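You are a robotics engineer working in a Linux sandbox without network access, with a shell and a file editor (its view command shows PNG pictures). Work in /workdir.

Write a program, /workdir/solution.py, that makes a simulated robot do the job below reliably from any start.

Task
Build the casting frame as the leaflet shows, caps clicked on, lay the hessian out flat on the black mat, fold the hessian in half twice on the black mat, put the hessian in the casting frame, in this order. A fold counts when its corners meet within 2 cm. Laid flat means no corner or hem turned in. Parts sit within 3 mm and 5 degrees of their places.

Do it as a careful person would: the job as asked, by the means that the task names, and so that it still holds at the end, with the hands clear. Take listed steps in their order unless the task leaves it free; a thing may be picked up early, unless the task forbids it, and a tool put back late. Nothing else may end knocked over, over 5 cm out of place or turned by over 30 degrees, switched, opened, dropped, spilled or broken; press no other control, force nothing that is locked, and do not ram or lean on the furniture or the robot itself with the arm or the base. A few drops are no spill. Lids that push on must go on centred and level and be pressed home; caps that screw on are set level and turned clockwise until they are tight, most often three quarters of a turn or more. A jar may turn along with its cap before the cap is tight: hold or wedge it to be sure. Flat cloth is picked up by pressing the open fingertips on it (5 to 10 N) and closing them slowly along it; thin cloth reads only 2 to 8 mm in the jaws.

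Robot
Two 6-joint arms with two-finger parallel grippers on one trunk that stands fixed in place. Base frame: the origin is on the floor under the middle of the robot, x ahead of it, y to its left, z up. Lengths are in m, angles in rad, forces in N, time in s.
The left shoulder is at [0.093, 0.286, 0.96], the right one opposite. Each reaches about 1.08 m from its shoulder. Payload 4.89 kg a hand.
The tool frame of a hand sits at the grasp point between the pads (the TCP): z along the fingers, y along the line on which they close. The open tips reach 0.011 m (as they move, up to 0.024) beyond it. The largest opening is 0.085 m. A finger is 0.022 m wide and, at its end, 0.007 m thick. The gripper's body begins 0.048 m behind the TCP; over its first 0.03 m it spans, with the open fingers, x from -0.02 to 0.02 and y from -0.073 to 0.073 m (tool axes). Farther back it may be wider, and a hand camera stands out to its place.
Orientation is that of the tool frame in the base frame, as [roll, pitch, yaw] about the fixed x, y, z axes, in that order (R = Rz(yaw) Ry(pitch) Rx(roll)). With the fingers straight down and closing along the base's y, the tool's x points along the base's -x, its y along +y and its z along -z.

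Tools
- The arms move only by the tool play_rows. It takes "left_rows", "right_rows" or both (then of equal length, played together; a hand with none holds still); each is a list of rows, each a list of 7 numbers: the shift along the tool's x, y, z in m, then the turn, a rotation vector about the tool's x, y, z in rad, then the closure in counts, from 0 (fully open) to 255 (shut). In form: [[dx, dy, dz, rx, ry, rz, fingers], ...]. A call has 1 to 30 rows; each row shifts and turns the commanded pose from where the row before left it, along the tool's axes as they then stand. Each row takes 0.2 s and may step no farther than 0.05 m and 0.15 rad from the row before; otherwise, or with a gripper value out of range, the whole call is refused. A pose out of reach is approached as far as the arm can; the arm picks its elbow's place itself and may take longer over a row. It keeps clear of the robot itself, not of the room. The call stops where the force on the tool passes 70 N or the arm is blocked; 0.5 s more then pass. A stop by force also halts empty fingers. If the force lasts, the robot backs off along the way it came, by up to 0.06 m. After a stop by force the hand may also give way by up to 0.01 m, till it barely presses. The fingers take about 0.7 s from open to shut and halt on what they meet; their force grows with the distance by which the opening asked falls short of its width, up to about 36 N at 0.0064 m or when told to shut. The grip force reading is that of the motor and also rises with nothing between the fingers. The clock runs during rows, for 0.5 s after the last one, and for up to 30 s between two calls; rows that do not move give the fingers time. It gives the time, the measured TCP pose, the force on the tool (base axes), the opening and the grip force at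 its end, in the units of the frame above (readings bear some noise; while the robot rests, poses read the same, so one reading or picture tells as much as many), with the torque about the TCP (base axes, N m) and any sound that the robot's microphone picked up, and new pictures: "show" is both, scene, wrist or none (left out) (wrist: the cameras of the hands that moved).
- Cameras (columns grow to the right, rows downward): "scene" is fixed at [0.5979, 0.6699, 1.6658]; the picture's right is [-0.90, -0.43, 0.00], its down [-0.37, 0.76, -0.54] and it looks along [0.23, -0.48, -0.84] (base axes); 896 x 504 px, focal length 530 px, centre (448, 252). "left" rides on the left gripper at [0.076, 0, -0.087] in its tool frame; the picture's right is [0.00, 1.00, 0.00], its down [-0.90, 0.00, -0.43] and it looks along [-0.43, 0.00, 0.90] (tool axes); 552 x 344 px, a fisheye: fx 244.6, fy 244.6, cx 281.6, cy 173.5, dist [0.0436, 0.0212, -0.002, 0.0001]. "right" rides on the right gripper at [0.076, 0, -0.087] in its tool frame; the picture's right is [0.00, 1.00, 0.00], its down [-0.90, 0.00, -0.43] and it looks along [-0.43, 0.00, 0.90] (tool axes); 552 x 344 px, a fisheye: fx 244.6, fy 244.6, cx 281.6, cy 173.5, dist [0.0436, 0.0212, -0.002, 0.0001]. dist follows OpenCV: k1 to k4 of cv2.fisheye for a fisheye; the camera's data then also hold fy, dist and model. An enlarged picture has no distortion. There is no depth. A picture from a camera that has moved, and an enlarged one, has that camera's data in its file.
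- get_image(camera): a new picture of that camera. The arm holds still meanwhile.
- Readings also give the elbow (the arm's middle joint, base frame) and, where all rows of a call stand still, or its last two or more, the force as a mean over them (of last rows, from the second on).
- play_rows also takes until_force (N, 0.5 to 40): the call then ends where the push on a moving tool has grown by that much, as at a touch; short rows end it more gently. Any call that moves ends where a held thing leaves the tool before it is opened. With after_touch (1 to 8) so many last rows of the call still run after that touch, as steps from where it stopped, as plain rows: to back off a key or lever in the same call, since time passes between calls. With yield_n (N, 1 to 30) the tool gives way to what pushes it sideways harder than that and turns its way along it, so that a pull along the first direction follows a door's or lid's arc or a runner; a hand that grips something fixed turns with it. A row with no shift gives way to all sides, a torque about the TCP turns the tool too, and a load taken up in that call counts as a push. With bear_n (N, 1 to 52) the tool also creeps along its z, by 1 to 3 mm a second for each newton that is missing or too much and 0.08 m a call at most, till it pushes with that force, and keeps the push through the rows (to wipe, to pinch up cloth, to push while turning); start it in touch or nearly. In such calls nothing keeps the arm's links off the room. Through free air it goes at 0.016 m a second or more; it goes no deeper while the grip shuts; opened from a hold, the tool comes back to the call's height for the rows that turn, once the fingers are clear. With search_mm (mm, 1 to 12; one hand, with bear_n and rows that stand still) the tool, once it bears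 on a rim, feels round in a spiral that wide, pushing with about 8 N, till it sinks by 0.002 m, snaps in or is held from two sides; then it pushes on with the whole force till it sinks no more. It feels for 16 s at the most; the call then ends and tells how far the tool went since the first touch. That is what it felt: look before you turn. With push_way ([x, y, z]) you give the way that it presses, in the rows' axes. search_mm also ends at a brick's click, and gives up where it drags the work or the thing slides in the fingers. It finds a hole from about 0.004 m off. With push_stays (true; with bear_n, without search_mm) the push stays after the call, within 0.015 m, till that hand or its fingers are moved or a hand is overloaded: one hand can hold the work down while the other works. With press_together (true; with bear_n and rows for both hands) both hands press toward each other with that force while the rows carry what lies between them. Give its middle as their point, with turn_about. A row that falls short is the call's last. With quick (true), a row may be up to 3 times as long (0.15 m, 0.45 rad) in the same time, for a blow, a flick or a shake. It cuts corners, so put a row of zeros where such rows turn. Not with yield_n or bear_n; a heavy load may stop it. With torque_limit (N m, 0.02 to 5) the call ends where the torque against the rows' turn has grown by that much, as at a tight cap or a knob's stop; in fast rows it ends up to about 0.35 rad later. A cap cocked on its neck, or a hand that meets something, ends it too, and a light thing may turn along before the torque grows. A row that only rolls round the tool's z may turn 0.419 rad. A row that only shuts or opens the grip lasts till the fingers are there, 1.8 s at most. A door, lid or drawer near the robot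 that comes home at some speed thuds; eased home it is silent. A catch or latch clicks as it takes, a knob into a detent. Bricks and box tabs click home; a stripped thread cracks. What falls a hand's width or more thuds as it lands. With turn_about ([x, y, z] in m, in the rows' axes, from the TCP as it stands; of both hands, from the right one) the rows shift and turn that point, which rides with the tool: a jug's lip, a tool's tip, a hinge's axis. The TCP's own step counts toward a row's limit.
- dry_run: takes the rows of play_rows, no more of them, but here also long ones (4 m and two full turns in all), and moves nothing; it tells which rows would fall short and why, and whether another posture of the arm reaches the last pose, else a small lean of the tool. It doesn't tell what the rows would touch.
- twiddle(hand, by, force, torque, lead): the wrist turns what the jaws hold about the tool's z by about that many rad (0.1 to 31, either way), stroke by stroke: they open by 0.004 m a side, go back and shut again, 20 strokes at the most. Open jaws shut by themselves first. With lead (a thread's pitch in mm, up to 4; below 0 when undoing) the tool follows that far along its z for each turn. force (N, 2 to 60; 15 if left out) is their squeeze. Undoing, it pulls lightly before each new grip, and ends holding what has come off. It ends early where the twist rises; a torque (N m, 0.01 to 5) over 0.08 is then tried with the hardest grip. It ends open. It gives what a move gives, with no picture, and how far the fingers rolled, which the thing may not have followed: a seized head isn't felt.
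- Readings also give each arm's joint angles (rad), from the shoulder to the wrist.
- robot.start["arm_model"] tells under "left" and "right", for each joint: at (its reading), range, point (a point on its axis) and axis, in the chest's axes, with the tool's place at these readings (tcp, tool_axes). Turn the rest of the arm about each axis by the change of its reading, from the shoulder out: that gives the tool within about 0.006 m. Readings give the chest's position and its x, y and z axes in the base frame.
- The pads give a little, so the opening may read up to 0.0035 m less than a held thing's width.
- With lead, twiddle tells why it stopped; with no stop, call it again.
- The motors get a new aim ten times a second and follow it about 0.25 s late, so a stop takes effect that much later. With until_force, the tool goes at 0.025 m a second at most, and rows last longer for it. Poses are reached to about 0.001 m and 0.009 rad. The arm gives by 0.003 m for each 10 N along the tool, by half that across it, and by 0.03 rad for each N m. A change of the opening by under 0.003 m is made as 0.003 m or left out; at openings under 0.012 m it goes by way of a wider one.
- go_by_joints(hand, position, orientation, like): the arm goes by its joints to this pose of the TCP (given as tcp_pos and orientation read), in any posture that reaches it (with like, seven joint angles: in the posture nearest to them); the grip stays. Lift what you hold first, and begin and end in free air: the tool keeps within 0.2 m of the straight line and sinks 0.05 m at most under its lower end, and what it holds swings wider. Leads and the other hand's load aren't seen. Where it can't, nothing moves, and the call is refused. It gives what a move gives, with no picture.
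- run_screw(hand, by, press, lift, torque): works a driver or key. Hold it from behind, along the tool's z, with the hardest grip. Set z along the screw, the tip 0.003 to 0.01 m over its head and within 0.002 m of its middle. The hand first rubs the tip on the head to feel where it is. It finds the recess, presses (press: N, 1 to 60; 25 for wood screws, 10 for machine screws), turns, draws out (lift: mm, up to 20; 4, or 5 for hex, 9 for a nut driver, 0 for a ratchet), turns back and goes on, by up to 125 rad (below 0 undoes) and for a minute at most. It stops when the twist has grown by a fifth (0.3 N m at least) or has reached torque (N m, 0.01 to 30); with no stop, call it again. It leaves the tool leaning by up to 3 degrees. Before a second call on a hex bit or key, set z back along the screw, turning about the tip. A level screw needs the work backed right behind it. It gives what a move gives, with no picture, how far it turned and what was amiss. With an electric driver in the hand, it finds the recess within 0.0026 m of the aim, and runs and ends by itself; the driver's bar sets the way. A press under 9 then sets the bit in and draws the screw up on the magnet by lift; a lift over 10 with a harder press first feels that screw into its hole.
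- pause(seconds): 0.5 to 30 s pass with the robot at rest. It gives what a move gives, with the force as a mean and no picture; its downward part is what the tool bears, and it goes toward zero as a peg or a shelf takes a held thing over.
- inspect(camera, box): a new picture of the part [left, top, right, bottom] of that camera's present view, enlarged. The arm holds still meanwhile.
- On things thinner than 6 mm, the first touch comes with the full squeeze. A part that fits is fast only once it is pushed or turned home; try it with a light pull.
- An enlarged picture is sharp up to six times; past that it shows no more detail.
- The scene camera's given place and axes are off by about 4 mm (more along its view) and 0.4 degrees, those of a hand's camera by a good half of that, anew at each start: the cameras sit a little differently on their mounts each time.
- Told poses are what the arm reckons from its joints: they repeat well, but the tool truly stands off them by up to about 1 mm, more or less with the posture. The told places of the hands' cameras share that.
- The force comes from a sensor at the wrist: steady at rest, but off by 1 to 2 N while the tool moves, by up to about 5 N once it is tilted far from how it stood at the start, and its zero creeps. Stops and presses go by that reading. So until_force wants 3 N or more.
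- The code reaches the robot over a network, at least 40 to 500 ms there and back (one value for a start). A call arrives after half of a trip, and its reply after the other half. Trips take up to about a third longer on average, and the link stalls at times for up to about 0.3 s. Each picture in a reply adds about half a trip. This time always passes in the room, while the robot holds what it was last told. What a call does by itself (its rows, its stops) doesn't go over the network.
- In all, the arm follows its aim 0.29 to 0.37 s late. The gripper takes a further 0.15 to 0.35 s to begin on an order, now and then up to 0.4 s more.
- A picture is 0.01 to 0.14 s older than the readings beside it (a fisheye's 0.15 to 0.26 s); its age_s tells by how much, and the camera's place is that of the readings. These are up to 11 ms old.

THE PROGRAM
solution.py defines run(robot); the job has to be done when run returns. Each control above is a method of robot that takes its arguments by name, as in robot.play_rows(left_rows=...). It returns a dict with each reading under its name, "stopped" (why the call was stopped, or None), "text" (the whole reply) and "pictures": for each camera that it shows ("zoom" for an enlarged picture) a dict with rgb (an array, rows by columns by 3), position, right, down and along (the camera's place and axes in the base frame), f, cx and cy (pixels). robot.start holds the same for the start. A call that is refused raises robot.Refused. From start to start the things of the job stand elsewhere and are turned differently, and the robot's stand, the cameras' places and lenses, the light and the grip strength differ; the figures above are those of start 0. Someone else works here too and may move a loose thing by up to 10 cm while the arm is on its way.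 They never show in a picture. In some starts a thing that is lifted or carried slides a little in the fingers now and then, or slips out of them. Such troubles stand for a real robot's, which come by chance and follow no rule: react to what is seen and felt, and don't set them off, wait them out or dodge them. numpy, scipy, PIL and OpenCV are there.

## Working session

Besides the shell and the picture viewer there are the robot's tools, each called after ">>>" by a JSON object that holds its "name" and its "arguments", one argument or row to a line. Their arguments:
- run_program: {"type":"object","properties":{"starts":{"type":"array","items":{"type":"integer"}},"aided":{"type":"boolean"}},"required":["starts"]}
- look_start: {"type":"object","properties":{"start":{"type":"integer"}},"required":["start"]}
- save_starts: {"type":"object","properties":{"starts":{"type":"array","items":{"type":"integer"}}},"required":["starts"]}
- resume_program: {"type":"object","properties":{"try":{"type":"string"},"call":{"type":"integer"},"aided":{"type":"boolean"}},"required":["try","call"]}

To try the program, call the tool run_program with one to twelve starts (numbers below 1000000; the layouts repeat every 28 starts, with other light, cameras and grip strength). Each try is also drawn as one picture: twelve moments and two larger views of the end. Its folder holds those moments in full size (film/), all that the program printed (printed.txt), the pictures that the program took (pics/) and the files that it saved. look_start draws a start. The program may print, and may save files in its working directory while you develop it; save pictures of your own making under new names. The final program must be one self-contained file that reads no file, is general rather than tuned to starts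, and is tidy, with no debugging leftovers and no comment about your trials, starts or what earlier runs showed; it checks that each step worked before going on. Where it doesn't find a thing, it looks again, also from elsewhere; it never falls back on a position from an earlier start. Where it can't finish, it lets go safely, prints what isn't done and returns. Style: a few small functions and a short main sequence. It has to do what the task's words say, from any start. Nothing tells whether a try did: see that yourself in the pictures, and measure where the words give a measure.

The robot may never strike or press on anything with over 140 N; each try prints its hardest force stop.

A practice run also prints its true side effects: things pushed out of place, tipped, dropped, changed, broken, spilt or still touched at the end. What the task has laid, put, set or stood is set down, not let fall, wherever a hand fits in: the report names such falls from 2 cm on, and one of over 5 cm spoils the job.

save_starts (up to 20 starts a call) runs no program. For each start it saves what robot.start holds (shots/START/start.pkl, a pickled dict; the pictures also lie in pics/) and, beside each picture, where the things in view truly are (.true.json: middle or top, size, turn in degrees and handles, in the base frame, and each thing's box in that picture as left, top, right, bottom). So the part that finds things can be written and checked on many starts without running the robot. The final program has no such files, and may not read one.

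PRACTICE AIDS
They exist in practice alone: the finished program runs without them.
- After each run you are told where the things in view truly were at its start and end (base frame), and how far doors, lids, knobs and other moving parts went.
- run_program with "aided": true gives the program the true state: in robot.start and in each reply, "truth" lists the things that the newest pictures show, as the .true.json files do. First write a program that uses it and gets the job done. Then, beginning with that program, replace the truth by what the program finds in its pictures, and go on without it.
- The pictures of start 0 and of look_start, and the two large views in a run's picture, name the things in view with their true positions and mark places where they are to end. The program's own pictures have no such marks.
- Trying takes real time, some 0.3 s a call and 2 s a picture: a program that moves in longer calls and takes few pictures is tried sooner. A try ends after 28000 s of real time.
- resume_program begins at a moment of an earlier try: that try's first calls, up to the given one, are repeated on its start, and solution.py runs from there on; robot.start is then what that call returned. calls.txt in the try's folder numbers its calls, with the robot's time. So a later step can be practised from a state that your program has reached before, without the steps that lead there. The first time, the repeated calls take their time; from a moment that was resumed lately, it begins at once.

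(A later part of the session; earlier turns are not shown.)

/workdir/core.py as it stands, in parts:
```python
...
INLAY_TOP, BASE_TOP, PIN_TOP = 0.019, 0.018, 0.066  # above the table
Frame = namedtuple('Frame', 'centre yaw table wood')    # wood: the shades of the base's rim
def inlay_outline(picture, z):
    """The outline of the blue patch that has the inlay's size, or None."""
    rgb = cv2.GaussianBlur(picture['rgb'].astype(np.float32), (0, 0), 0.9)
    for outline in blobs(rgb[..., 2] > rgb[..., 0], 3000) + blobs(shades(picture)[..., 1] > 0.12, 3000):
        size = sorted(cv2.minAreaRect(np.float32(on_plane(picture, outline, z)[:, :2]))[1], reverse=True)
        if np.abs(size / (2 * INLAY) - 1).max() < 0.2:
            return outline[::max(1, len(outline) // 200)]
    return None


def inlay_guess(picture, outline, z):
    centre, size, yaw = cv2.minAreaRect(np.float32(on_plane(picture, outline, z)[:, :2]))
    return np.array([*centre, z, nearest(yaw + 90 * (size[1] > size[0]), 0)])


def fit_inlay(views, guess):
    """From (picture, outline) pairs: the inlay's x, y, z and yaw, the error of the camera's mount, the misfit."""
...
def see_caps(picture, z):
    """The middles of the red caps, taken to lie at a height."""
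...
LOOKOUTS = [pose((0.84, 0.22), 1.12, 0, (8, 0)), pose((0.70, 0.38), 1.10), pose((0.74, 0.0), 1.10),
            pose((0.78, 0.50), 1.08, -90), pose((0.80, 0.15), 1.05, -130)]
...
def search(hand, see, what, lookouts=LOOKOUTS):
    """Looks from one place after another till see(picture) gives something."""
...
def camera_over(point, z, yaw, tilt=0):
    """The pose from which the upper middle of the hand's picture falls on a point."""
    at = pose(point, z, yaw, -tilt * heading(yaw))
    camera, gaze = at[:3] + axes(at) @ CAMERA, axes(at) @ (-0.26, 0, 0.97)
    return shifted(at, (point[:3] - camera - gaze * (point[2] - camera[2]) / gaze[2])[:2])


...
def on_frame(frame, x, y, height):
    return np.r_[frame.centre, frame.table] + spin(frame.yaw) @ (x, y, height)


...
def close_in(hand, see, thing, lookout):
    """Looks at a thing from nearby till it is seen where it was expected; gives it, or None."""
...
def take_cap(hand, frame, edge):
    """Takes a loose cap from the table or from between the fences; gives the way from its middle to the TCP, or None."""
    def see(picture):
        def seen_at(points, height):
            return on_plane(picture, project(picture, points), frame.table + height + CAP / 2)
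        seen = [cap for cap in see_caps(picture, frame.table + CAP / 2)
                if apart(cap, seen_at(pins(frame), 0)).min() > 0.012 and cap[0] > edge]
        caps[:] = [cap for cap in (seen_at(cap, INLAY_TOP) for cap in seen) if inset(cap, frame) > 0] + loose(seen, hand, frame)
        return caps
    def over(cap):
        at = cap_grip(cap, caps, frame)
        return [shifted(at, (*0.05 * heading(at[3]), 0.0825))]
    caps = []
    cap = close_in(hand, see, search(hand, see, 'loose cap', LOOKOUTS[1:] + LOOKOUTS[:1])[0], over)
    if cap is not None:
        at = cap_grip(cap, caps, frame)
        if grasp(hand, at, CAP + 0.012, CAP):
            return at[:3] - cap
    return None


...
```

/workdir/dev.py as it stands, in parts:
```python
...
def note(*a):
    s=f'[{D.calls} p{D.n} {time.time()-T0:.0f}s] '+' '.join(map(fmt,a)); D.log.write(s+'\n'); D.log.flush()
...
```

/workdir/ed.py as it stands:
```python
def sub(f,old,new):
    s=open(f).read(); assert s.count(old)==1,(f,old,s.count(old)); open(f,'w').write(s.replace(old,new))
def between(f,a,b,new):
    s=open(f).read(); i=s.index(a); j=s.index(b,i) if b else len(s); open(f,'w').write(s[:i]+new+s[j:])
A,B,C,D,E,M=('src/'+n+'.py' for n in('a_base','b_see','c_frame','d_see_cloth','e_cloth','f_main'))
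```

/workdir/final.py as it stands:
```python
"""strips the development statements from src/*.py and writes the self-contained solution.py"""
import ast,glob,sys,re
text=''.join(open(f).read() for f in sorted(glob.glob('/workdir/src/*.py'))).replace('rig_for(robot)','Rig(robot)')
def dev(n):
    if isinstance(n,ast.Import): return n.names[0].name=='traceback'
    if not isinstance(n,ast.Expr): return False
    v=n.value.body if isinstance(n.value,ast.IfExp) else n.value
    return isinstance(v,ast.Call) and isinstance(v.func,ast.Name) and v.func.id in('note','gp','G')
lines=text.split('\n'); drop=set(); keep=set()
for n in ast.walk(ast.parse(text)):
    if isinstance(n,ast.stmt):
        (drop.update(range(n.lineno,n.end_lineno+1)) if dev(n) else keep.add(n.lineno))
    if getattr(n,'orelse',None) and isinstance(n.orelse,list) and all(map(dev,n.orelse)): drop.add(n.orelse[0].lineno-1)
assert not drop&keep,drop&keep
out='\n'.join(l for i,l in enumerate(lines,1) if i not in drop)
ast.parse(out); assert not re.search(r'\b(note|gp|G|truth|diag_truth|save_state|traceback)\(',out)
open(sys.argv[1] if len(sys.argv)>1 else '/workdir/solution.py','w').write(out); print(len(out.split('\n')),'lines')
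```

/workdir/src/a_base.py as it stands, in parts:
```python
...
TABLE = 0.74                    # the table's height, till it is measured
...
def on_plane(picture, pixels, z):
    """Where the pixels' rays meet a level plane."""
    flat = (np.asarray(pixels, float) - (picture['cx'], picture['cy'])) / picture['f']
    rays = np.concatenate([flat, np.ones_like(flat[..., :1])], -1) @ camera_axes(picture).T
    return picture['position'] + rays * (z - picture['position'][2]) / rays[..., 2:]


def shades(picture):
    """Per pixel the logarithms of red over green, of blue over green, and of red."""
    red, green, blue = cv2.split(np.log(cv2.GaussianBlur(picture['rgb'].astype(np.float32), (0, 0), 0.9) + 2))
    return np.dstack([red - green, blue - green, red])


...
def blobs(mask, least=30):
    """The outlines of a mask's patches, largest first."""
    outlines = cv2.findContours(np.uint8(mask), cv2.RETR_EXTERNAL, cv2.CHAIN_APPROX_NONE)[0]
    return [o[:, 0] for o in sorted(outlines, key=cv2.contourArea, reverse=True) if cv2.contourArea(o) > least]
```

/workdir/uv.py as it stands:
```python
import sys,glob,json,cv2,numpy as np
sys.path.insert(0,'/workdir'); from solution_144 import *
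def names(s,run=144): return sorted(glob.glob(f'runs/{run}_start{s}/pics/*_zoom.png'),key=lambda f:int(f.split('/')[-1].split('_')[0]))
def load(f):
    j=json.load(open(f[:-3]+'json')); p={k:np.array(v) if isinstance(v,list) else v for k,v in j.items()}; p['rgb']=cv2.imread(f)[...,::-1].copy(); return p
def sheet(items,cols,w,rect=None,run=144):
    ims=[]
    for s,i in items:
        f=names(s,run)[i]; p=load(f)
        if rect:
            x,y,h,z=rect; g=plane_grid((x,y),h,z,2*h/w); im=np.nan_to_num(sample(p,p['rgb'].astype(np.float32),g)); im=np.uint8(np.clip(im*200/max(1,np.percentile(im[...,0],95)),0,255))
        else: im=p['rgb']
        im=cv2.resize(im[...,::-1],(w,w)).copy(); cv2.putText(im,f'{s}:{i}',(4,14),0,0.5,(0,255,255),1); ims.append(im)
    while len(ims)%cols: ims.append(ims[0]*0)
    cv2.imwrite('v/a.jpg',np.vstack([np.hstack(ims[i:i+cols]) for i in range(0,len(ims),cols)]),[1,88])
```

>>> {"name": "run_program", "arguments": {
  "starts": [159,160,161,162,163,164,165,166,167,168],
  "aided": false
}}

```text
start 159: the program ran to its end; ended at 928 s after 498 calls; force stops 0; side effects: none; picture: runs/146_start159/film.png
truly, at the start (base frame, m): long fence middle [0.94, 0.294, 0.758], turned -90.0 degrees; short fence middle [0.98, 0.031, 0.758], turned -89.0 degrees; long fence middle [1.012, 0.315, 0.758], turned -87.0 degrees; short fence middle [1.023, 0.041, 0.758], turned -91.0 degrees; pin cap middle [0.8, 0.502, 0.749], turned 1.0 degrees; pin cap middle [0.718, 0.467, 0.749], turned 28.0 degrees; pin cap middle [0.817, 0.454, 0.749], turned -4.0 degrees; pin cap middle [0.769, 0.462, 0.749], turned 18.0 degrees; hessian middle [0.782, -0.016, 0.759], its own corners [[0.764, 0.093, 0.743], [0.796,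 -0.004, 0.743], [0.867, -0.114, 0.743], [0.679, -0.031, 0.743]], 35% lying open; black mat top [0.785, -0.015, 0.742], turned -90.0 degrees; casting frame top [0.77, 0.305, 0.761], turned -90.0 degrees; red peg middle [0.79, -0.26, 0.748], turned -95.0 degrees
truly, at the end (base frame, m): long fence middle [0.771, 0.212, 0.776], turned 0.0 degrees; short fence middle [0.661, 0.306, 0.776], turned -90.0 degrees; long fence middle [0.77, 0.399, 0.776], turned 0.0 degrees; short fence middle [0.879, 0.306, 0.776], turned -90.0 degrees; pin cap middle [0.878, 0.212, 0.803], turned 1.0 degrees; pin cap middle [0.878, 0.398, 0.803], turned 28.0 degrees; pin cap middle [0.662, 0.398, 0.803], turned -5.0 degrees; pin cap middle [0.662, 0.212, 0.803], turned 21.0 degrees; hessian middle [0.763, 0.305, 0.765], its own corners [[0.698, 0.367, 0.762], [0.695, 0.363, 0.763], [0.7, 0.364, 0.764], [0.703, 0.361, 0.766]], 28% lying open; black mat top [0.785, -0.015, 0.742], turned -90.0 degrees; casting frame top [0.77, 0.305, 0.761], turned -90.0 degrees; red peg middle [0.79, -0.26, 0.748], turned -95.0 degrees; yellow peg middle [0.85, -0.26, 0.748], turned -86.0 degrees; grey t-shirt middle [0.894, -0.53, 0.742], its own corners (two of the hem, then the upper outer ends) [[0.634, -0.712, 0.742], [0.634, -0.348, 0.743], [1.021, -0.255, 0.743], [1.021, -0.805, 0.743]], the middle of its top edge [1.118, -0.53, 0.742], 100% lying open

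start 160: the program ran to its end; ended at 857 s after 501 calls; force stops 0; side effects: none; picture: runs/146_start160/film.png
truly, at the start (base frame, m): long fence middle [0.943, 0.307, 0.758], turned -85.0 degrees; short fence middle [0.982, 0.033, 0.758], turned -92.0 degrees; long fence middle [1.016, 0.297, 0.758], turned -94.0 degrees; short fence middle [1.03, 0.02, 0.758], turned -90.0 degrees; pin cap middle [0.726, 0.473, 0.749], turned -5.0 degrees; pin cap middle [0.664, 0.466, 0.749], turned -34.0 degrees; pin cap middle [0.803, 0.48, 0.749], turned -33.0 degrees; pin cap middle [0.958, 0.467, 0.749], turned -16.0 degrees; hessian middle [0.782, -0.016, 0.759], its own corners [[0.764, 0.093, 0.743], [0.796, -0.004, 0.743], [0.867, -0.114, 0.743], [0.679, -0.031, 0.743]], 35% lying open; black mat top [0.785, -0.015, 0.742], turned -90.0 degrees; casting frame top [0.77, 0.305, 0.761], turned -90.0 degrees; red peg middle [0.79, -0.26, 0.748], turned -95.0 degrees; yellow peg middle [0.85, -0.26, 0.748], turned -86.0 degrees
truly, at the end (base frame, m): long fence middle [0.77, 0.211, 0.776], turned 0.0 degrees; short fence middle [0.661, 0.306, 0.776], turned -90.0 degrees; long fence middle [0.771, 0.399, 0.776], turned 0.0 degrees; short fence middle [0.879, 0.304, 0.776], turned -90.0 degrees; pin cap middle [0.878, 0.398, 0.803], turned -7.0 degrees; pin cap middle [0.878, 0.212, 0.803], turned -30.0 degrees; pin cap middle [0.662, 0.398, 0.803], turned -27.0 degrees; pin cap middle [0.662, 0.212, 0.803], turned -19.0 degrees; hessian middle [0.764, 0.305, 0.765], its own corners [[0.708, 0.374, 0.762], [0.699, 0.368, 0.763], [0.692, 0.352, 0.763], [0.694, 0.349, 0.765]], 28% lying open; black mat top [0.785, -0.015, 0.742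], turned -90.0 degrees; casting frame top [0.77, 0.305, 0.761], turned -90.0 degrees; red peg middle [0.79, -0.26, 0.748], turned -95.0 degrees; yellow peg middle [0.85, -0.26, 0.748], turned -86.0 degrees; grey t-shirt middle [0.894, -0.53, 0.742], its own corners (two of the hem, then the upper outer ends) [[0.634, -0.712, 0.742], [0.634, -0.348, 0.743], [1.021, -0.255, 0.743], [1.021, -0.805, 0.743]], the middle of its top edge [1.118, -0.53, 0.742], 100% lying open

start 161: the program ran to its end; ended at 870 s after 456 calls; force stops 0; side effects: none; picture: runs/146_start161/film.png
truly, at the start (base frame, m): long fence middle [0.946, 0.31, 0.758], turned -91.0 degrees; short fence middle [0.978, 0.024, 0.758], turned -88.0 degrees; long fence middle [1.039, 0.287, 0.758], turned -100.0 degrees; short fence middle [1.049, 0.033, 0.758], turned -98.0 degrees; pin cap middle [0.649, 0.495, 0.749], turned 20.0 degrees; pin cap middle [0.707, 0.483, 0.749], turned 19.0 degrees; pin cap middle [0.924, 0.462, 0.749], turned -29.0 degrees; pin cap middle [0.762, 0.505, 0.749], turned 15.0 degrees; hessian middle [0.782, -0.016, 0.759], its own corners [[0.764, 0.093, 0.743], [0.796, -0.004, 0.743], [0.867, -0.114, 0.743], [0.679, -0.031, 0.743]], 35% lying open; black mat top [0.785, -0.015, 0.742], turned -90.0 degrees; casting frame top [0.77, 0.305, 0.761], turned -90.0 degrees; red peg middle [0.79, -0.26, 0.748], turned -95.0 degrees
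truly, at the end (base frame, m): long fence middle [0.771, 0.212, 0.776], turned 0.0 degrees; short fence middle [0.951, 0.271, 0.749], turned -84.0 degrees; long fence middle [0.771, 0.399, 0.776], turned 0.0 degrees; short fence middle [0.661, 0.306, 0.776], turned 90.0 degrees; pin cap middle [0.649, 0.495, 0.749], turned 20.0 degrees; pin cap middle [0.707, 0.483, 0.749], turned 19.0 degrees; pin cap middle [0.924, 0.462, 0.749], turned -29.0 degrees; pin cap middle [0.762, 0.505, 0.749], turned 15.0 degrees; hessian middle [0.782, -0.016, 0.759], its own corners [[0.764, 0.093, 0.743], [0.796, -0.004, 0.743], [0.867, -0.114, 0.743], [0.679, -0.031, 0.743]], 35% lying open; black mat top [0.785, -0.015, 0.742], turned -90.0 degrees; casting frame top [0.77, 0.305, 0.761], turned -90.0 degrees; red peg middle [0.79, -0.26, 0.748], turned -95.0 degrees; yellow peg middle [0.85, -0.26, 0.748], turned -86.0 degrees; grey t-shirt middle [0.894, -0.53, 0.742], its own corners (two of the hem, then the upper outer ends) [[0.634, -0.712, 0.742], [0.634, -0.348, 0.743], [1.021, -0.255, 0.743], [1.021, -0.805, 0.743]], the middle of its top edge [1.118, -0.53, 0.742], 100% lying open
Not done: build the casting frame; lay out and fold the hessian and put it in the frame (a short fence would not go on its pins).

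start 162: the program ran to its end; ended at 127 s after 68 calls; force stops 0; side effects: none; picture: runs/146_start162/film.png
truly, at the start (base frame, m): long fence middle [0.945, 0.285, 0.759], turned -90.0 degrees; short fence middle [0.98, 0.02, 0.758], turned -90.0 degrees; long fence middle [0.994, 0.323, 0.758], turned -95.0 degrees; short fence middle [1.017, 0.07, 0.758], turned -91.0 degrees; pin cap middle [0.737, 0.504, 0.749], turned -19.0 degrees; pin cap middle [0.796, 0.505, 0.749], turned -7.0 degrees; pin cap middle [0.924, 0.448, 0.749], turned 22.0 degrees; pin cap middle [0.876, 0.487, 0.749], turned 9.0 degrees; hessian middle [0.782, -0.016, 0.759], its own corners [[0.764, 0.093, 0.743], [0.796, -0.004, 0.743], [0.867, -0.114, 0.743], [0.679, -0.031, 0.743]], 35% lying open; black mat top [0.785, -0.015, 0.742], turned -90.0 degrees; casting frame top [0.77, 0.305, 0.761], turned -90.0 degrees; red peg middle [0.79, -0.26, 0.748], turned -95.0 degrees; yellow peg middle [0.85, -0.26, 0.748], turned -86.0 degrees
truly, at the end (base frame, m): long fence middle [0.945, 0.285, 0.759], turned -90.0 degrees; short fence middle [0.98, 0.02, 0.758], turned -90.0 degrees; long fence middle [0.994, 0.323, 0.758], turned -95.0 degrees; short fence middle [1.017, 0.07, 0.758], turned -91.0 degrees; pin cap middle [0.737, 0.504, 0.749], turned -19.0 degrees; pin cap middle [0.796, 0.505, 0.749], turned -7.0 degrees; pin cap middle [0.924, 0.448, 0.749], turned 22.0 degrees; pin cap middle [0.876, 0.487, 0.749], turned 9.0 degrees; hessian middle [0.782, -0.016, 0.759], its own corners [[0.764, 0.093, 0.743], [0.796, -0.004, 0.743], [0.867, -0.114, 0.743], [0.679, -0.031, 0.743]], 35% lying open; black mat top [0.785, -0.015, 0.742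], turned -90.0 degrees; casting frame top [0.77, 0.305, 0.761], turned -90.0 degrees; red peg middle [0.79, -0.26, 0.748], turned -95.0 degrees; yellow peg middle [0.85, -0.26, 0.748], turned -86.0 degrees; grey t-shirt middle [0.894, -0.53, 0.742], its own corners (two of the hem, then the upper outer ends) [[0.634, -0.712, 0.742], [0.634, -0.348, 0.743], [1.021, -0.255, 0.743], [1.021, -0.805, 0.743]], the middle of its top edge [1.118, -0.53, 0.742], 100% lying open
Not done: build the casting frame; lay out and fold the hessian and put it in the frame (the base could not be measured).

start 163: the program ran to its end; ended at 813 s after 455 calls; force stops 0; side effects: none; picture: runs/146_start163/film.png
truly, at the start (base frame, m): long fence middle [0.957, 0.294, 0.758], turned -91.0 degrees; short fence middle [0.988, 0.007, 0.758], turned -88.0 degrees; long fence middle [1.03, 0.302, 0.758], turned -77.0 degrees; short fence middle [1.043, 0.05, 0.758], turned -97.0 degrees; pin cap middle [0.669, 0.47, 0.749], turned 22.0 degrees; pin cap middle [0.761, 0.466, 0.749], turned 4.0 degrees; pin cap middle [0.848, 0.503, 0.749], turned -32.0 degrees; pin cap middle [0.844, 0.463, 0.749], turned -19.0 degrees; hessian middle [0.782, -0.016, 0.759], its own corners [[0.764, 0.093, 0.743], [0.796, -0.004, 0.743], [0.867, -0.114, 0.743], [0.679, -0.031, 0.743]], 35% lying open; black mat top [0.785, -0.015, 0.742], turned -90.0 degrees; casting frame top [0.77, 0.305, 0.761], turned -90.0 degrees; red peg middle [0.79, -0.26, 0.748], turned -95.0 degrees
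truly, at the end (base frame, m): long fence middle [0.771, 0.211, 0.776], turned 0.0 degrees; short fence middle [0.661, 0.304, 0.776], turned -90.0 degrees; long fence middle [0.771, 0.399, 0.776], turned 0.0 degrees; short fence middle [0.879, 0.305, 0.776], turned -90.0 degrees; pin cap middle [0.878, 0.212, 0.803], turned 23.0 degrees; pin cap middle [0.878, 0.398, 0.803], turned 5.0 degrees; pin cap middle [0.662, 0.398, 0.803], turned -30.0 degrees; pin cap middle [0.662, 0.212, 0.803], turned -24.0 degrees; hessian middle [0.764, 0.308, 0.765], its own corners [[0.699, 0.372, 0.762], [0.696, 0.368, 0.763], [0.703, 0.363, 0.765], [0.704, 0.364, 0.768]], 28% lying open; black mat top [0.785, -0.015, 0.742], turned -90.0 degrees; casting frame top [0.77, 0.305, 0.761], turned -90.0 degrees; red peg middle [0.79, -0.26, 0.748], turned -95.0 degrees; yellow peg middle [0.85, -0.26, 0.748], turned -86.0 degrees; grey t-shirt middle [0.894, -0.53, 0.742], its own corners (two of the hem, then the upper outer ends) [[0.634, -0.712, 0.742], [0.634, -0.348, 0.743], [1.021, -0.255, 0.743], [1.021, -0.805, 0.743]], the middle of its top edge [1.118, -0.53, 0.742], 100% lying open

start 164: the program ran to its end; ended at 873 s after 447 calls; force stops 0; side effects: none; picture: runs/146_start164/film.png
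truly, at the start (base frame, m): long fence middle [0.955, 0.317, 0.758], turned -91.0 degrees; short fence middle [0.975, 0.02, 0.758], turned -88.0 degrees; long fence middle [1.025, 0.269, 0.758], turned -80.0 degrees; short fence middle [1.022, 0.012, 0.758], turned -91.0 degrees; pin cap middle [0.722, 0.496, 0.749], turned -29.0 degrees; pin cap middle [0.826, 0.505, 0.749], turned -25.0 degrees; pin cap middle [0.813, 0.452, 0.749], turned -10.0 degrees; pin cap middle [0.915, 0.48, 0.749], turned 24.0 degrees; hessian middle [0.782, -0.016, 0.759], its own corners [[0.764, 0.093, 0.743], [0.796, -0.004, 0.743], [0.867, -0.114, 0.743], [0.679, -0.031, 0.743]], 35% lying open; black mat top [0.785, -0.015, 0.742], turned -90.0 degrees; casting frame top [0.77, 0.305, 0.761], turned -90.0 degrees; red peg middle [0.79, -0.26, 0.748], turned -95.0 degrees; yellow peg middle [0.85, -0.26, 0.748], turned -86.0 degrees
truly, at the end (base frame, m): long fence middle [0.77, 0.212, 0.776], turned 0.0 degrees; short fence middle [0.661, 0.305, 0.776], turned -90.0 degrees; long fence middle [0.77, 0.398, 0.776], turned 0.0 degrees; short fence middle [0.879, 0.306, 0.776], turned -90.0 degrees; pin cap middle [0.878, 0.212, 0.803], turned -27.0 degrees; pin cap middle [0.878, 0.398, 0.803], turned -24.0 degrees; pin cap middle [0.662, 0.398, 0.803], turned -11.0 degrees; pin cap middle [0.662, 0.212, 0.803], turned 24.0 degrees; hessian middle [0.76, 0.306, 0.765], its own corners [[0.696, 0.366, 0.762], [0.693, 0.362, 0.763], [0.695, 0.367, 0.769], [0.701, 0.368, 0.769]], 27% lying open; black mat top [0.785, -0.015, 0.742], turned -90.0 degrees; casting frame top [0.77, 0.305, 0.761], turned -90.0 degrees; red peg middle [0.79, -0.26, 0.748], turned -95.0 degrees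; yellow peg middle [0.85, -0.26, 0.748], turned -86.0 degrees; grey t-shirt middle [0.894, -0.53, 0.742], its own corners (two of the hem, then the upper outer ends) [[0.634, -0.712, 0.742], [0.634, -0.348, 0.743], [1.021, -0.255, 0.743], [1.021, -0.805, 0.743]], the middle of its top edge [1.118, -0.53, 0.742], 100% lying open

start 165: the program ran to its end; ended at 956 s after 485 calls; force stops 0; side effects: none; picture: runs/146_start165/film.png
truly, at the start (base frame, m): long fence middle [0.945, 0.285, 0.759], turned -90.0 degrees; short fence middle [0.98, 0.02, 0.758], turned -90.0 degrees; long fence middle [1.0, 0.31, 0.758], turned -94.0 degrees; short fence middle [1.04, 0.059, 0.758], turned -89.0 degrees; pin cap middle [0.699, 0.458, 0.749], turned 6.0 degrees; pin cap middle [0.787, 0.507, 0.749], turned 14.0 degrees; pin cap middle [0.894, 0.469, 0.749], turned -1.0 degrees; pin cap middle [0.739, 0.452, 0.749], turned 21.0 degrees; hessian middle [0.782, -0.016, 0.759], its own corners [[0.764, 0.093, 0.743], [0.796, -0.004, 0.743], [0.867, -0.114, 0.743], [0.679, -0.031, 0.743]], 35% lying open; black mat top [0.785, -0.015, 0.742], turned -90.0 degrees; casting frame top [0.77, 0.305, 0.761], turned -90.0 degrees; red peg middle [0.79, -0.26, 0.748], turned -95.0 degrees
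truly, at the end (base frame, m): long fence middle [0.77, 0.211, 0.776], turned 0.0 degrees; short fence middle [0.661, 0.305, 0.776], turned -90.0 degrees; long fence middle [0.769, 0.398, 0.776], turned 0.0 degrees; short fence middle [0.879, 0.304, 0.776], turned -90.0 degrees; pin cap middle [0.878, 0.212, 0.803], turned 7.0 degrees; pin cap middle [0.662, 0.212, 0.803], turned 14.0 degrees; pin cap middle [0.662, 0.398, 0.803], turned -1.0 degrees; pin cap middle [0.878, 0.398, 0.803], turned 22.0 degrees; hessian middle [0.754, 0.306, 0.765], its own corners [[0.688, 0.364, 0.762], [0.686, 0.36, 0.763], [0.693, 0.368, 0.77], [0.697, 0.369, 0.77]], 28% lying open; black mat top [0.785, -0.015, 0.742], turned -90.0 degrees; casting frame top [0.77, 0.305, 0.761], turned -90.0 degrees; red peg middle [0.79, -0.26, 0.748], turned -95.0 degrees; yellow peg middle [0.85, -0.26, 0.748], turned -86.0 degrees; grey t-shirt middle [0.894, -0.53, 0.742], its own corners (two of the hem, then the upper outer ends) [[0.634, -0.712, 0.742], [0.634, -0.348, 0.743], [1.021, -0.255, 0.743], [1.021, -0.805, 0.743]], the middle of its top edge [1.118, -0.53, 0.742], 100% lying open

start 166: the program ran to its end; ended at 1567 s after 747 calls; force stops 0; side effects: none; picture: runs/146_start166/film.png
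truly, at the start (base frame, m): long fence middle [0.948, 0.29, 0.758], turned -86.0 degrees; short fence middle [0.983, 0.006, 0.758], turned -88.0 degrees; long fence middle [1.002, 0.281, 0.758], turned -93.0 degrees; short fence middle [1.03, 0.029, 0.758], turned -91.0 degrees; pin cap middle [0.705, 0.476, 0.749], turned 30.0 degrees; pin cap middle [0.643, 0.479, 0.749], turned 7.0 degrees; pin cap middle [0.82, 0.478, 0.749], turned 6.0 degrees; pin cap middle [0.952, 0.444, 0.749], turned 4.0 degrees; hessian middle [0.782, -0.016, 0.759], its own corners [[0.764, 0.093, 0.743], [0.796, -0.004, 0.743], [0.867, -0.114, 0.743], [0.679, -0.031, 0.743]], 35% lying open; black mat top [0.785, -0.015, 0.742], turned -90.0 degrees; casting frame top [0.77, 0.305, 0.761], turned -90.0 degrees; red peg middle [0.79, -0.26, 0.748], turned -95.0 degrees; yellow peg middle [0.85, -0.26, 0.748], turned -86.0 degrees
truly, at the end (base frame, m): long fence middle [0.77, 0.212, 0.776], turned 0.0 degrees; short fence middle [0.661, 0.306, 0.776], turned -90.0 degrees; long fence middle [0.771, 0.399, 0.776], turned 0.0 degrees; short fence middle [0.879, 0.304, 0.776], turned -90.0 degrees; pin cap middle [0.878, 0.212, 0.803], turned 29.0 degrees; pin cap middle [0.838, 0.28, 0.77], turned -11.0 degrees; pin cap middle [0.878, 0.398, 0.803], turned 6.0 degrees; pin cap middle [0.662, 0.212, 0.803], turned 5.0 degrees; hessian middle [0.782, -0.016, 0.759], its own corners [[0.764, 0.093, 0.743], [0.796, -0.004, 0.743], [0.867, -0.114, 0.743], [0.679, -0.031, 0.743]], 35% lying open; black mat top [0.785, -0.015, 0.742], turned -90.0 degrees; casting frame top [0.77, 0.305, 0.761], turned -90.0 degrees; red peg middle [0.79, -0.26, 0.748], turned -95.0 degrees; yellow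 peg middle [0.85, -0.26, 0.748], turned -86.0 degrees; grey t-shirt middle [0.894, -0.53, 0.742], its own corners (two of the hem, then the upper outer ends) [[0.634, -0.712, 0.742], [0.634, -0.348, 0.743], [1.021, -0.255, 0.743], [1.021, -0.805, 0.743]], the middle of its top edge [1.118, -0.53, 0.742], 100% lying open
Not done: build the casting frame; lay out and fold the hessian and put it in the frame (a cap would not click on).

start 167: the program ran to its end; ended at 599 s after 339 calls; force stops 0; side effects: none; picture: runs/146_start167/film.png
truly, at the start (base frame, m): long fence middle [0.953, 0.309, 0.758], turned -93.0 degrees; short fence middle [0.982, 0.039, 0.758], turned -93.0 degrees; long fence middle [1.01, 0.301, 0.758], turned -93.0 degrees; short fence middle [1.024, 0.028, 0.758], turned -89.0 degrees; pin cap middle [0.632, 0.473, 0.749], turned -5.0 degrees; pin cap middle [0.899, 0.448, 0.749], turned -22.0 degrees; pin cap middle [0.717, 0.505, 0.749], turned 28.0 degrees; pin cap middle [0.851, 0.457, 0.749], turned -29.0 degrees; hessian middle [0.782, -0.016, 0.759], its own corners [[0.764, 0.093, 0.743], [0.796, -0.004, 0.743], [0.867, -0.114, 0.743], [0.679, -0.031, 0.743]], 35% lying open; black mat top [0.785, -0.015, 0.742], turned -90.0 degrees; casting frame top [0.77, 0.305, 0.761], turned -90.0 degrees; red peg middle [0.79, -0.26, 0.748], turned -95.0 degrees
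truly, at the end (base frame, m): long fence middle [0.771, 0.211, 0.776], turned 0.0 degrees; short fence middle [0.661, 0.306, 0.776], turned -90.0 degrees; long fence middle [0.771, 0.399, 0.776], turned 0.0 degrees; short fence middle [0.879, 0.304, 0.776], turned -90.0 degrees; pin cap middle [0.878, 0.212, 0.803], turned -6.0 degrees; pin cap middle [0.899, 0.448, 0.749], turned -22.0 degrees; pin cap middle [0.878, 0.398, 0.803], turned 24.0 degrees; pin cap middle [0.662, 0.212, 0.803], turned -28.0 degrees; hessian middle [0.782, -0.016, 0.759], its own corners [[0.764, 0.093, 0.743], [0.796, -0.004, 0.743], [0.867, -0.114, 0.743], [0.679, -0.031, 0.743]], 35% lying open; black mat top [0.785, -0.015, 0.742], turned -90.0 degrees; casting frame top [0.77, 0.305, 0.761], turned -90.0 degrees; red peg middle [0.79, -0.26, 0.748], turned -95.0 degrees; yellow peg middle [0.85, -0.26, 0.748], turned -86.0 degrees; grey t-shirt middle [0.894, -0.53, 0.742], its own corners (two of the hem, then the upper outer ends) [[0.634, -0.712, 0.742], [0.634, -0.348, 0.743], [1.021, -0.255, 0.743], [1.021, -0.805, 0.743]], the middle of its top edge [1.118, -0.53, 0.742], 100% lying open
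Not done: build the casting frame; lay out and fold the hessian and put it in the frame (no loose cap is to be seen).

start 168: the program ran to its end; ended at 1170 s after 598 calls; force stops 0; side effects: none; picture: runs/146_start168/film.png
truly, at the start (base frame, m): long fence middle [0.94, 0.295, 0.758], turned -88.0 degrees; short fence middle [0.992, 0.01, 0.758], turned -90.0 degrees; long fence middle [1.006, 0.27, 0.758], turned -85.0 degrees; short fence middle [1.041, 0.014, 0.758], turned -89.0 degrees; pin cap middle [0.69, 0.499, 0.749], turned 3.0 degrees; pin cap middle [0.764, 0.481, 0.749], turned -34.0 degrees; pin cap middle [0.719, 0.451, 0.749], turned 1.0 degrees; pin cap middle [0.882, 0.496, 0.749], turned -22.0 degrees; hessian middle [0.782, -0.016, 0.759], its own corners [[0.764, 0.093, 0.743], [0.796, -0.004, 0.743], [0.867, -0.114, 0.743], [0.679, -0.031, 0.743]], 35% lying open; black mat top [0.785, -0.015, 0.742], turned -90.0 degrees; casting frame top [0.77, 0.305, 0.761], turned -90.0 degrees; red peg middle [0.79, -0.26, 0.748], turned -95.0 degrees
truly, at the end (base frame, m): long fence middle [0.771, 0.211, 0.776], turned 0.0 degrees; short fence middle [0.661, 0.305, 0.776], turned -90.0 degrees; long fence middle [0.77, 0.399, 0.776], turned 0.0 degrees; short fence middle [0.879, 0.306, 0.776], turned -90.0 degrees; pin cap middle [0.878, 0.212, 0.803], turned 3.0 degrees; pin cap middle [0.662, 0.212, 0.803], turned -31.0 degrees; pin cap middle [0.878, 0.398, 0.803], turned 1.0 degrees; pin cap middle [0.662, 0.398, 0.803], turned -22.0 degrees; hessian middle [0.757, 0.052, 0.752], its own corners [[0.791, -0.04, 0.764], [0.787, -0.083, 0.752], [0.762, 0.081, 0.743], [0.746, 0.144, 0.745]],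 43% lying open; black mat top [0.785, -0.015, 0.742], turned -90.0 degrees; casting frame top [0.77, 0.305, 0.761], turned -90.0 degrees; red peg middle [0.79, -0.26, 0.748], turned -95.0 degrees; yellow peg middle [0.85, -0.26, 0.748], turned -86.0 degrees; grey t-shirt middle [0.894, -0.53, 0.742], its own corners (two of the hem, then the upper outer ends) [[0.634, -0.712, 0.742], [0.634, -0.348, 0.743], [1.021, -0.255, 0.743], [1.021, -0.805, 0.743]], the middle of its top edge [1.118, -0.53, 0.742], 100% lying open
Not done: lay out and fold the hessian and put it in the frame (the time is up).
```

```bash
cd /workdir && cp solution.py solution_146_test.py && cp solution_final.py solution.py && python3 -c "import solution"
```

```text
(no output)
```

```bash
cd /workdir && timeout 20 python3 -c "
from uv import *
sheet([(162,i) for i in range(6)]+[(167,i) for i in range(-6,0)]+[(166,i) for i in range(-6,0)]+[(161,i) for i in range(-6,0)],6,250,run=146)
z=TABLE+INLAY_TOP
for k in (0,6):
    P=[load(f) for f in names(162,146)[k:k+6]]; O=[inlay_outline(p,z) for p in P]; print([o is not None for o in O])
    V=[(p,o) for p,o in zip(P[1:],O[1:]) if o is not None]; g=inlay_guess(*V[0],z); print(fit_inlay(V,g))
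    print([np.round(sorted(cv2.minAreaRect(np.float32(on_plane(p,o,z)[:,:2]))[1]),4) for p,o in V])
    print([[float(np.round(np.percentile(shades(p)[...,1],q),2)) for q in (50,75,85,95)] for p in P[:2]])
"
```

```text
[False, True, True, True, False, True]
(array([0.77027172, 0.30627216, 0.7547261 , 0.12726322]), array([ 0.00171601, -0.00068534,  0.0006033 , -0.00255351,  0.00071532,
       -0.001146  ]), np.float64(0.0017165935222818692))
[array([0.1635, 0.1916]), array([0.1472, 0.1904]), array([0.1637, 0.1932]), array([0.1633, 0.1941])]
[[-0.07000000029802322, 0.009999999776482582, 0.10999999940395355, 0.1899999976158142], [-0.10000000149011612, 0.009999999776482582, 0.019999999552965164, 0.11999999731779099]]
[True, False, True, True, True, True]
(array([0.77347384, 0.30226476, 0.72348121, 0.07776612]), array([ 8.71105357e-04, -1.21953968e-02,  2.24635840e-02, -5.50399605e-03,
       -1.24301102e-02,  4.49653089e-05]), np.float64(0.012619203267454707))
[array([0.1645, 0.1932]), array([0.1474, 0.1904]), array([0.1639, 0.1936]), array([0.1573, 0.1913])]
[[-0.10999999940395355, 0.07000000029802322, 0.17000000178813934, 0.25999999046325684], [-0.07999999821186066, 0.019999999552965164, 0.10999999940395355, 0.1899999976158142]]
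```

View /workdir/v/a.jpg

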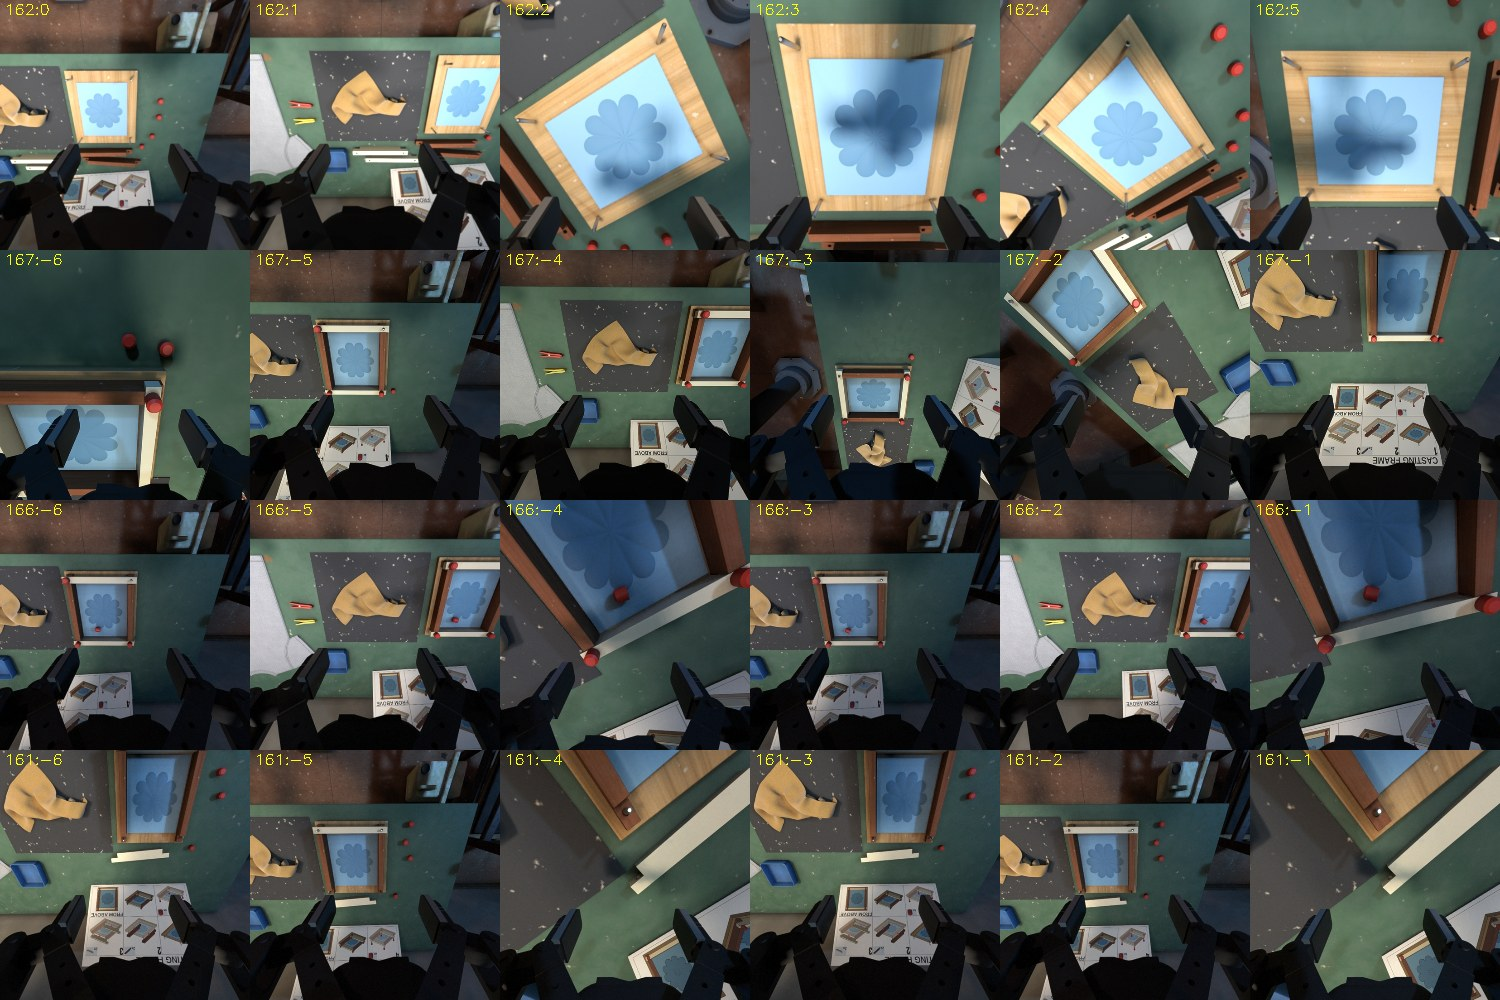

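```bash
cd /workdir && cat > e_tmp.py <<'EOF'
from ed import *
sub(B,"""    for outline in blobs(rgb[..., 2] > rgb[..., 0], 3000) + blobs(shades(picture)[..., 1] > 0.12, 3000):
""","""    masks = rgb[..., 2] > rgb[..., 0], rgb[..., 2] > rgb[..., :2].max(-1), shades(picture)[..., 1] > 0.12
    for outline in (outline for mask in masks for outline in blobs(mask, 3000)):
""")
sub(C,"""    caps = []
    cap = close_in(hand, see, search(hand, see, 'loose cap', LOOKOUTS[1:] + LOOKOUTS[:1])[0], over)""","""    caps = []
    nearby = [camera_over(on_frame(frame, x, y, 0), frame.table + 0.2, -90) for y in (0.16, 0) for x in (0.1, -0.1)]
    cap = close_in(hand, see, search(hand, see, 'loose cap', LOOKOUTS[1:] + LOOKOUTS[:1] + nearby)[0], over)""")
EOF
python3 e_tmp.py && python3 final.py solution_new.py && timeout 25 python3 -c "
from uv import names,load
from solution_new import *
z=TABLE+INLAY_TOP
for s,k in ((162,2),(159,1),(160,1),(163,1),(164,1),(165,1),(167,1)):
    P=[load(f) for f in names(s,146)[k:k+5]]; V=[(p,o) for p in P for o in [inlay_outline(p,z)] if o is not None]
    r=fit_inlay(V,inlay_guess(*V[0],z)); print(s,len(V),r[0].round(4),round(r[2],4))
F=Frame(np.array([0.77,0.305]),0,0.74,0); print(np.round([camera_over(on_frame(F,x,y,0),F.table+0.2,-90) for y in (0.16,0) for x in (0.1,-0.1)],3))
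print(np.round(see_caps(load(names(167,146)[-6]),0.749),3))
"
```

```text
1497 lines
162 5 [ 0.7705  0.3059  0.7601 -0.2519] 0.001
159 5 [ 0.7696  0.3046  0.7586 -0.1074] 0.0004
160 5 [ 0.7705  0.3062  0.76   -0.0854] 0.0005
163 5 [0.7713 0.3063 0.7579 0.3598] 0.0005
164 5 [ 0.7688  0.3068  0.7596 -0.059 ] 0.0005
165 5 [0.7681 0.3052 0.7596 0.0199] 0.0005
167 5 [ 0.7689  0.3045  0.7604 -0.1375] 0.0004
[[  0.87    0.466   0.94  -90.      0.     -0.   ]
 [  0.67    0.466   0.94  -90.      0.     -0.   ]
 [  0.87    0.306   0.94  -90.      0.     -0.   ]
 [  0.67    0.306   0.94  -90.      0.     -0.   ]]
[[0.892 0.362 0.749]
 [0.902 0.448 0.749]
 [0.853 0.458 0.749]]
```

```bash
cd /workdir && cp solution_new.py solution.py && python3 -c "import solution" && diff solution.py solution_146_test.py; grep -c "open(\|import time\|note(" solution.py
```

```text
7a8
> import time
164a166
>         self.closing_time = time.time() + 1740
168a171,173
>         if time.time() > self.closing_time:
>             self.closing_time = np.inf
>             raise Stuck('the time is up')
269,270c274
<     masks = rgb[..., 2] > rgb[..., 0], rgb[..., 2] > rgb[..., :2].max(-1), shades(picture)[..., 1] > 0.12
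<     for outline in (outline for mask in masks for outline in blobs(mask, 3000)):
---
>     for outline in blobs(rgb[..., 2] > rgb[..., 0], 3000) + blobs(shades(picture)[..., 1] > 0.12, 3000):
832,833c836
<     nearby = [camera_over(on_frame(frame, x, y, 0), frame.table + 0.2, -90) for y in (0.16, 0) for x in (0.1, -0.1)]
<     cap = close_in(hand, see, search(hand, see, 'loose cap', LOOKOUTS[1:] + LOOKOUTS[:1] + nearby)[0], over)
---
>     cap = close_in(hand, see, search(hand, see, 'loose cap', LOOKOUTS[1:] + LOOKOUTS[:1])[0], over)
2
```

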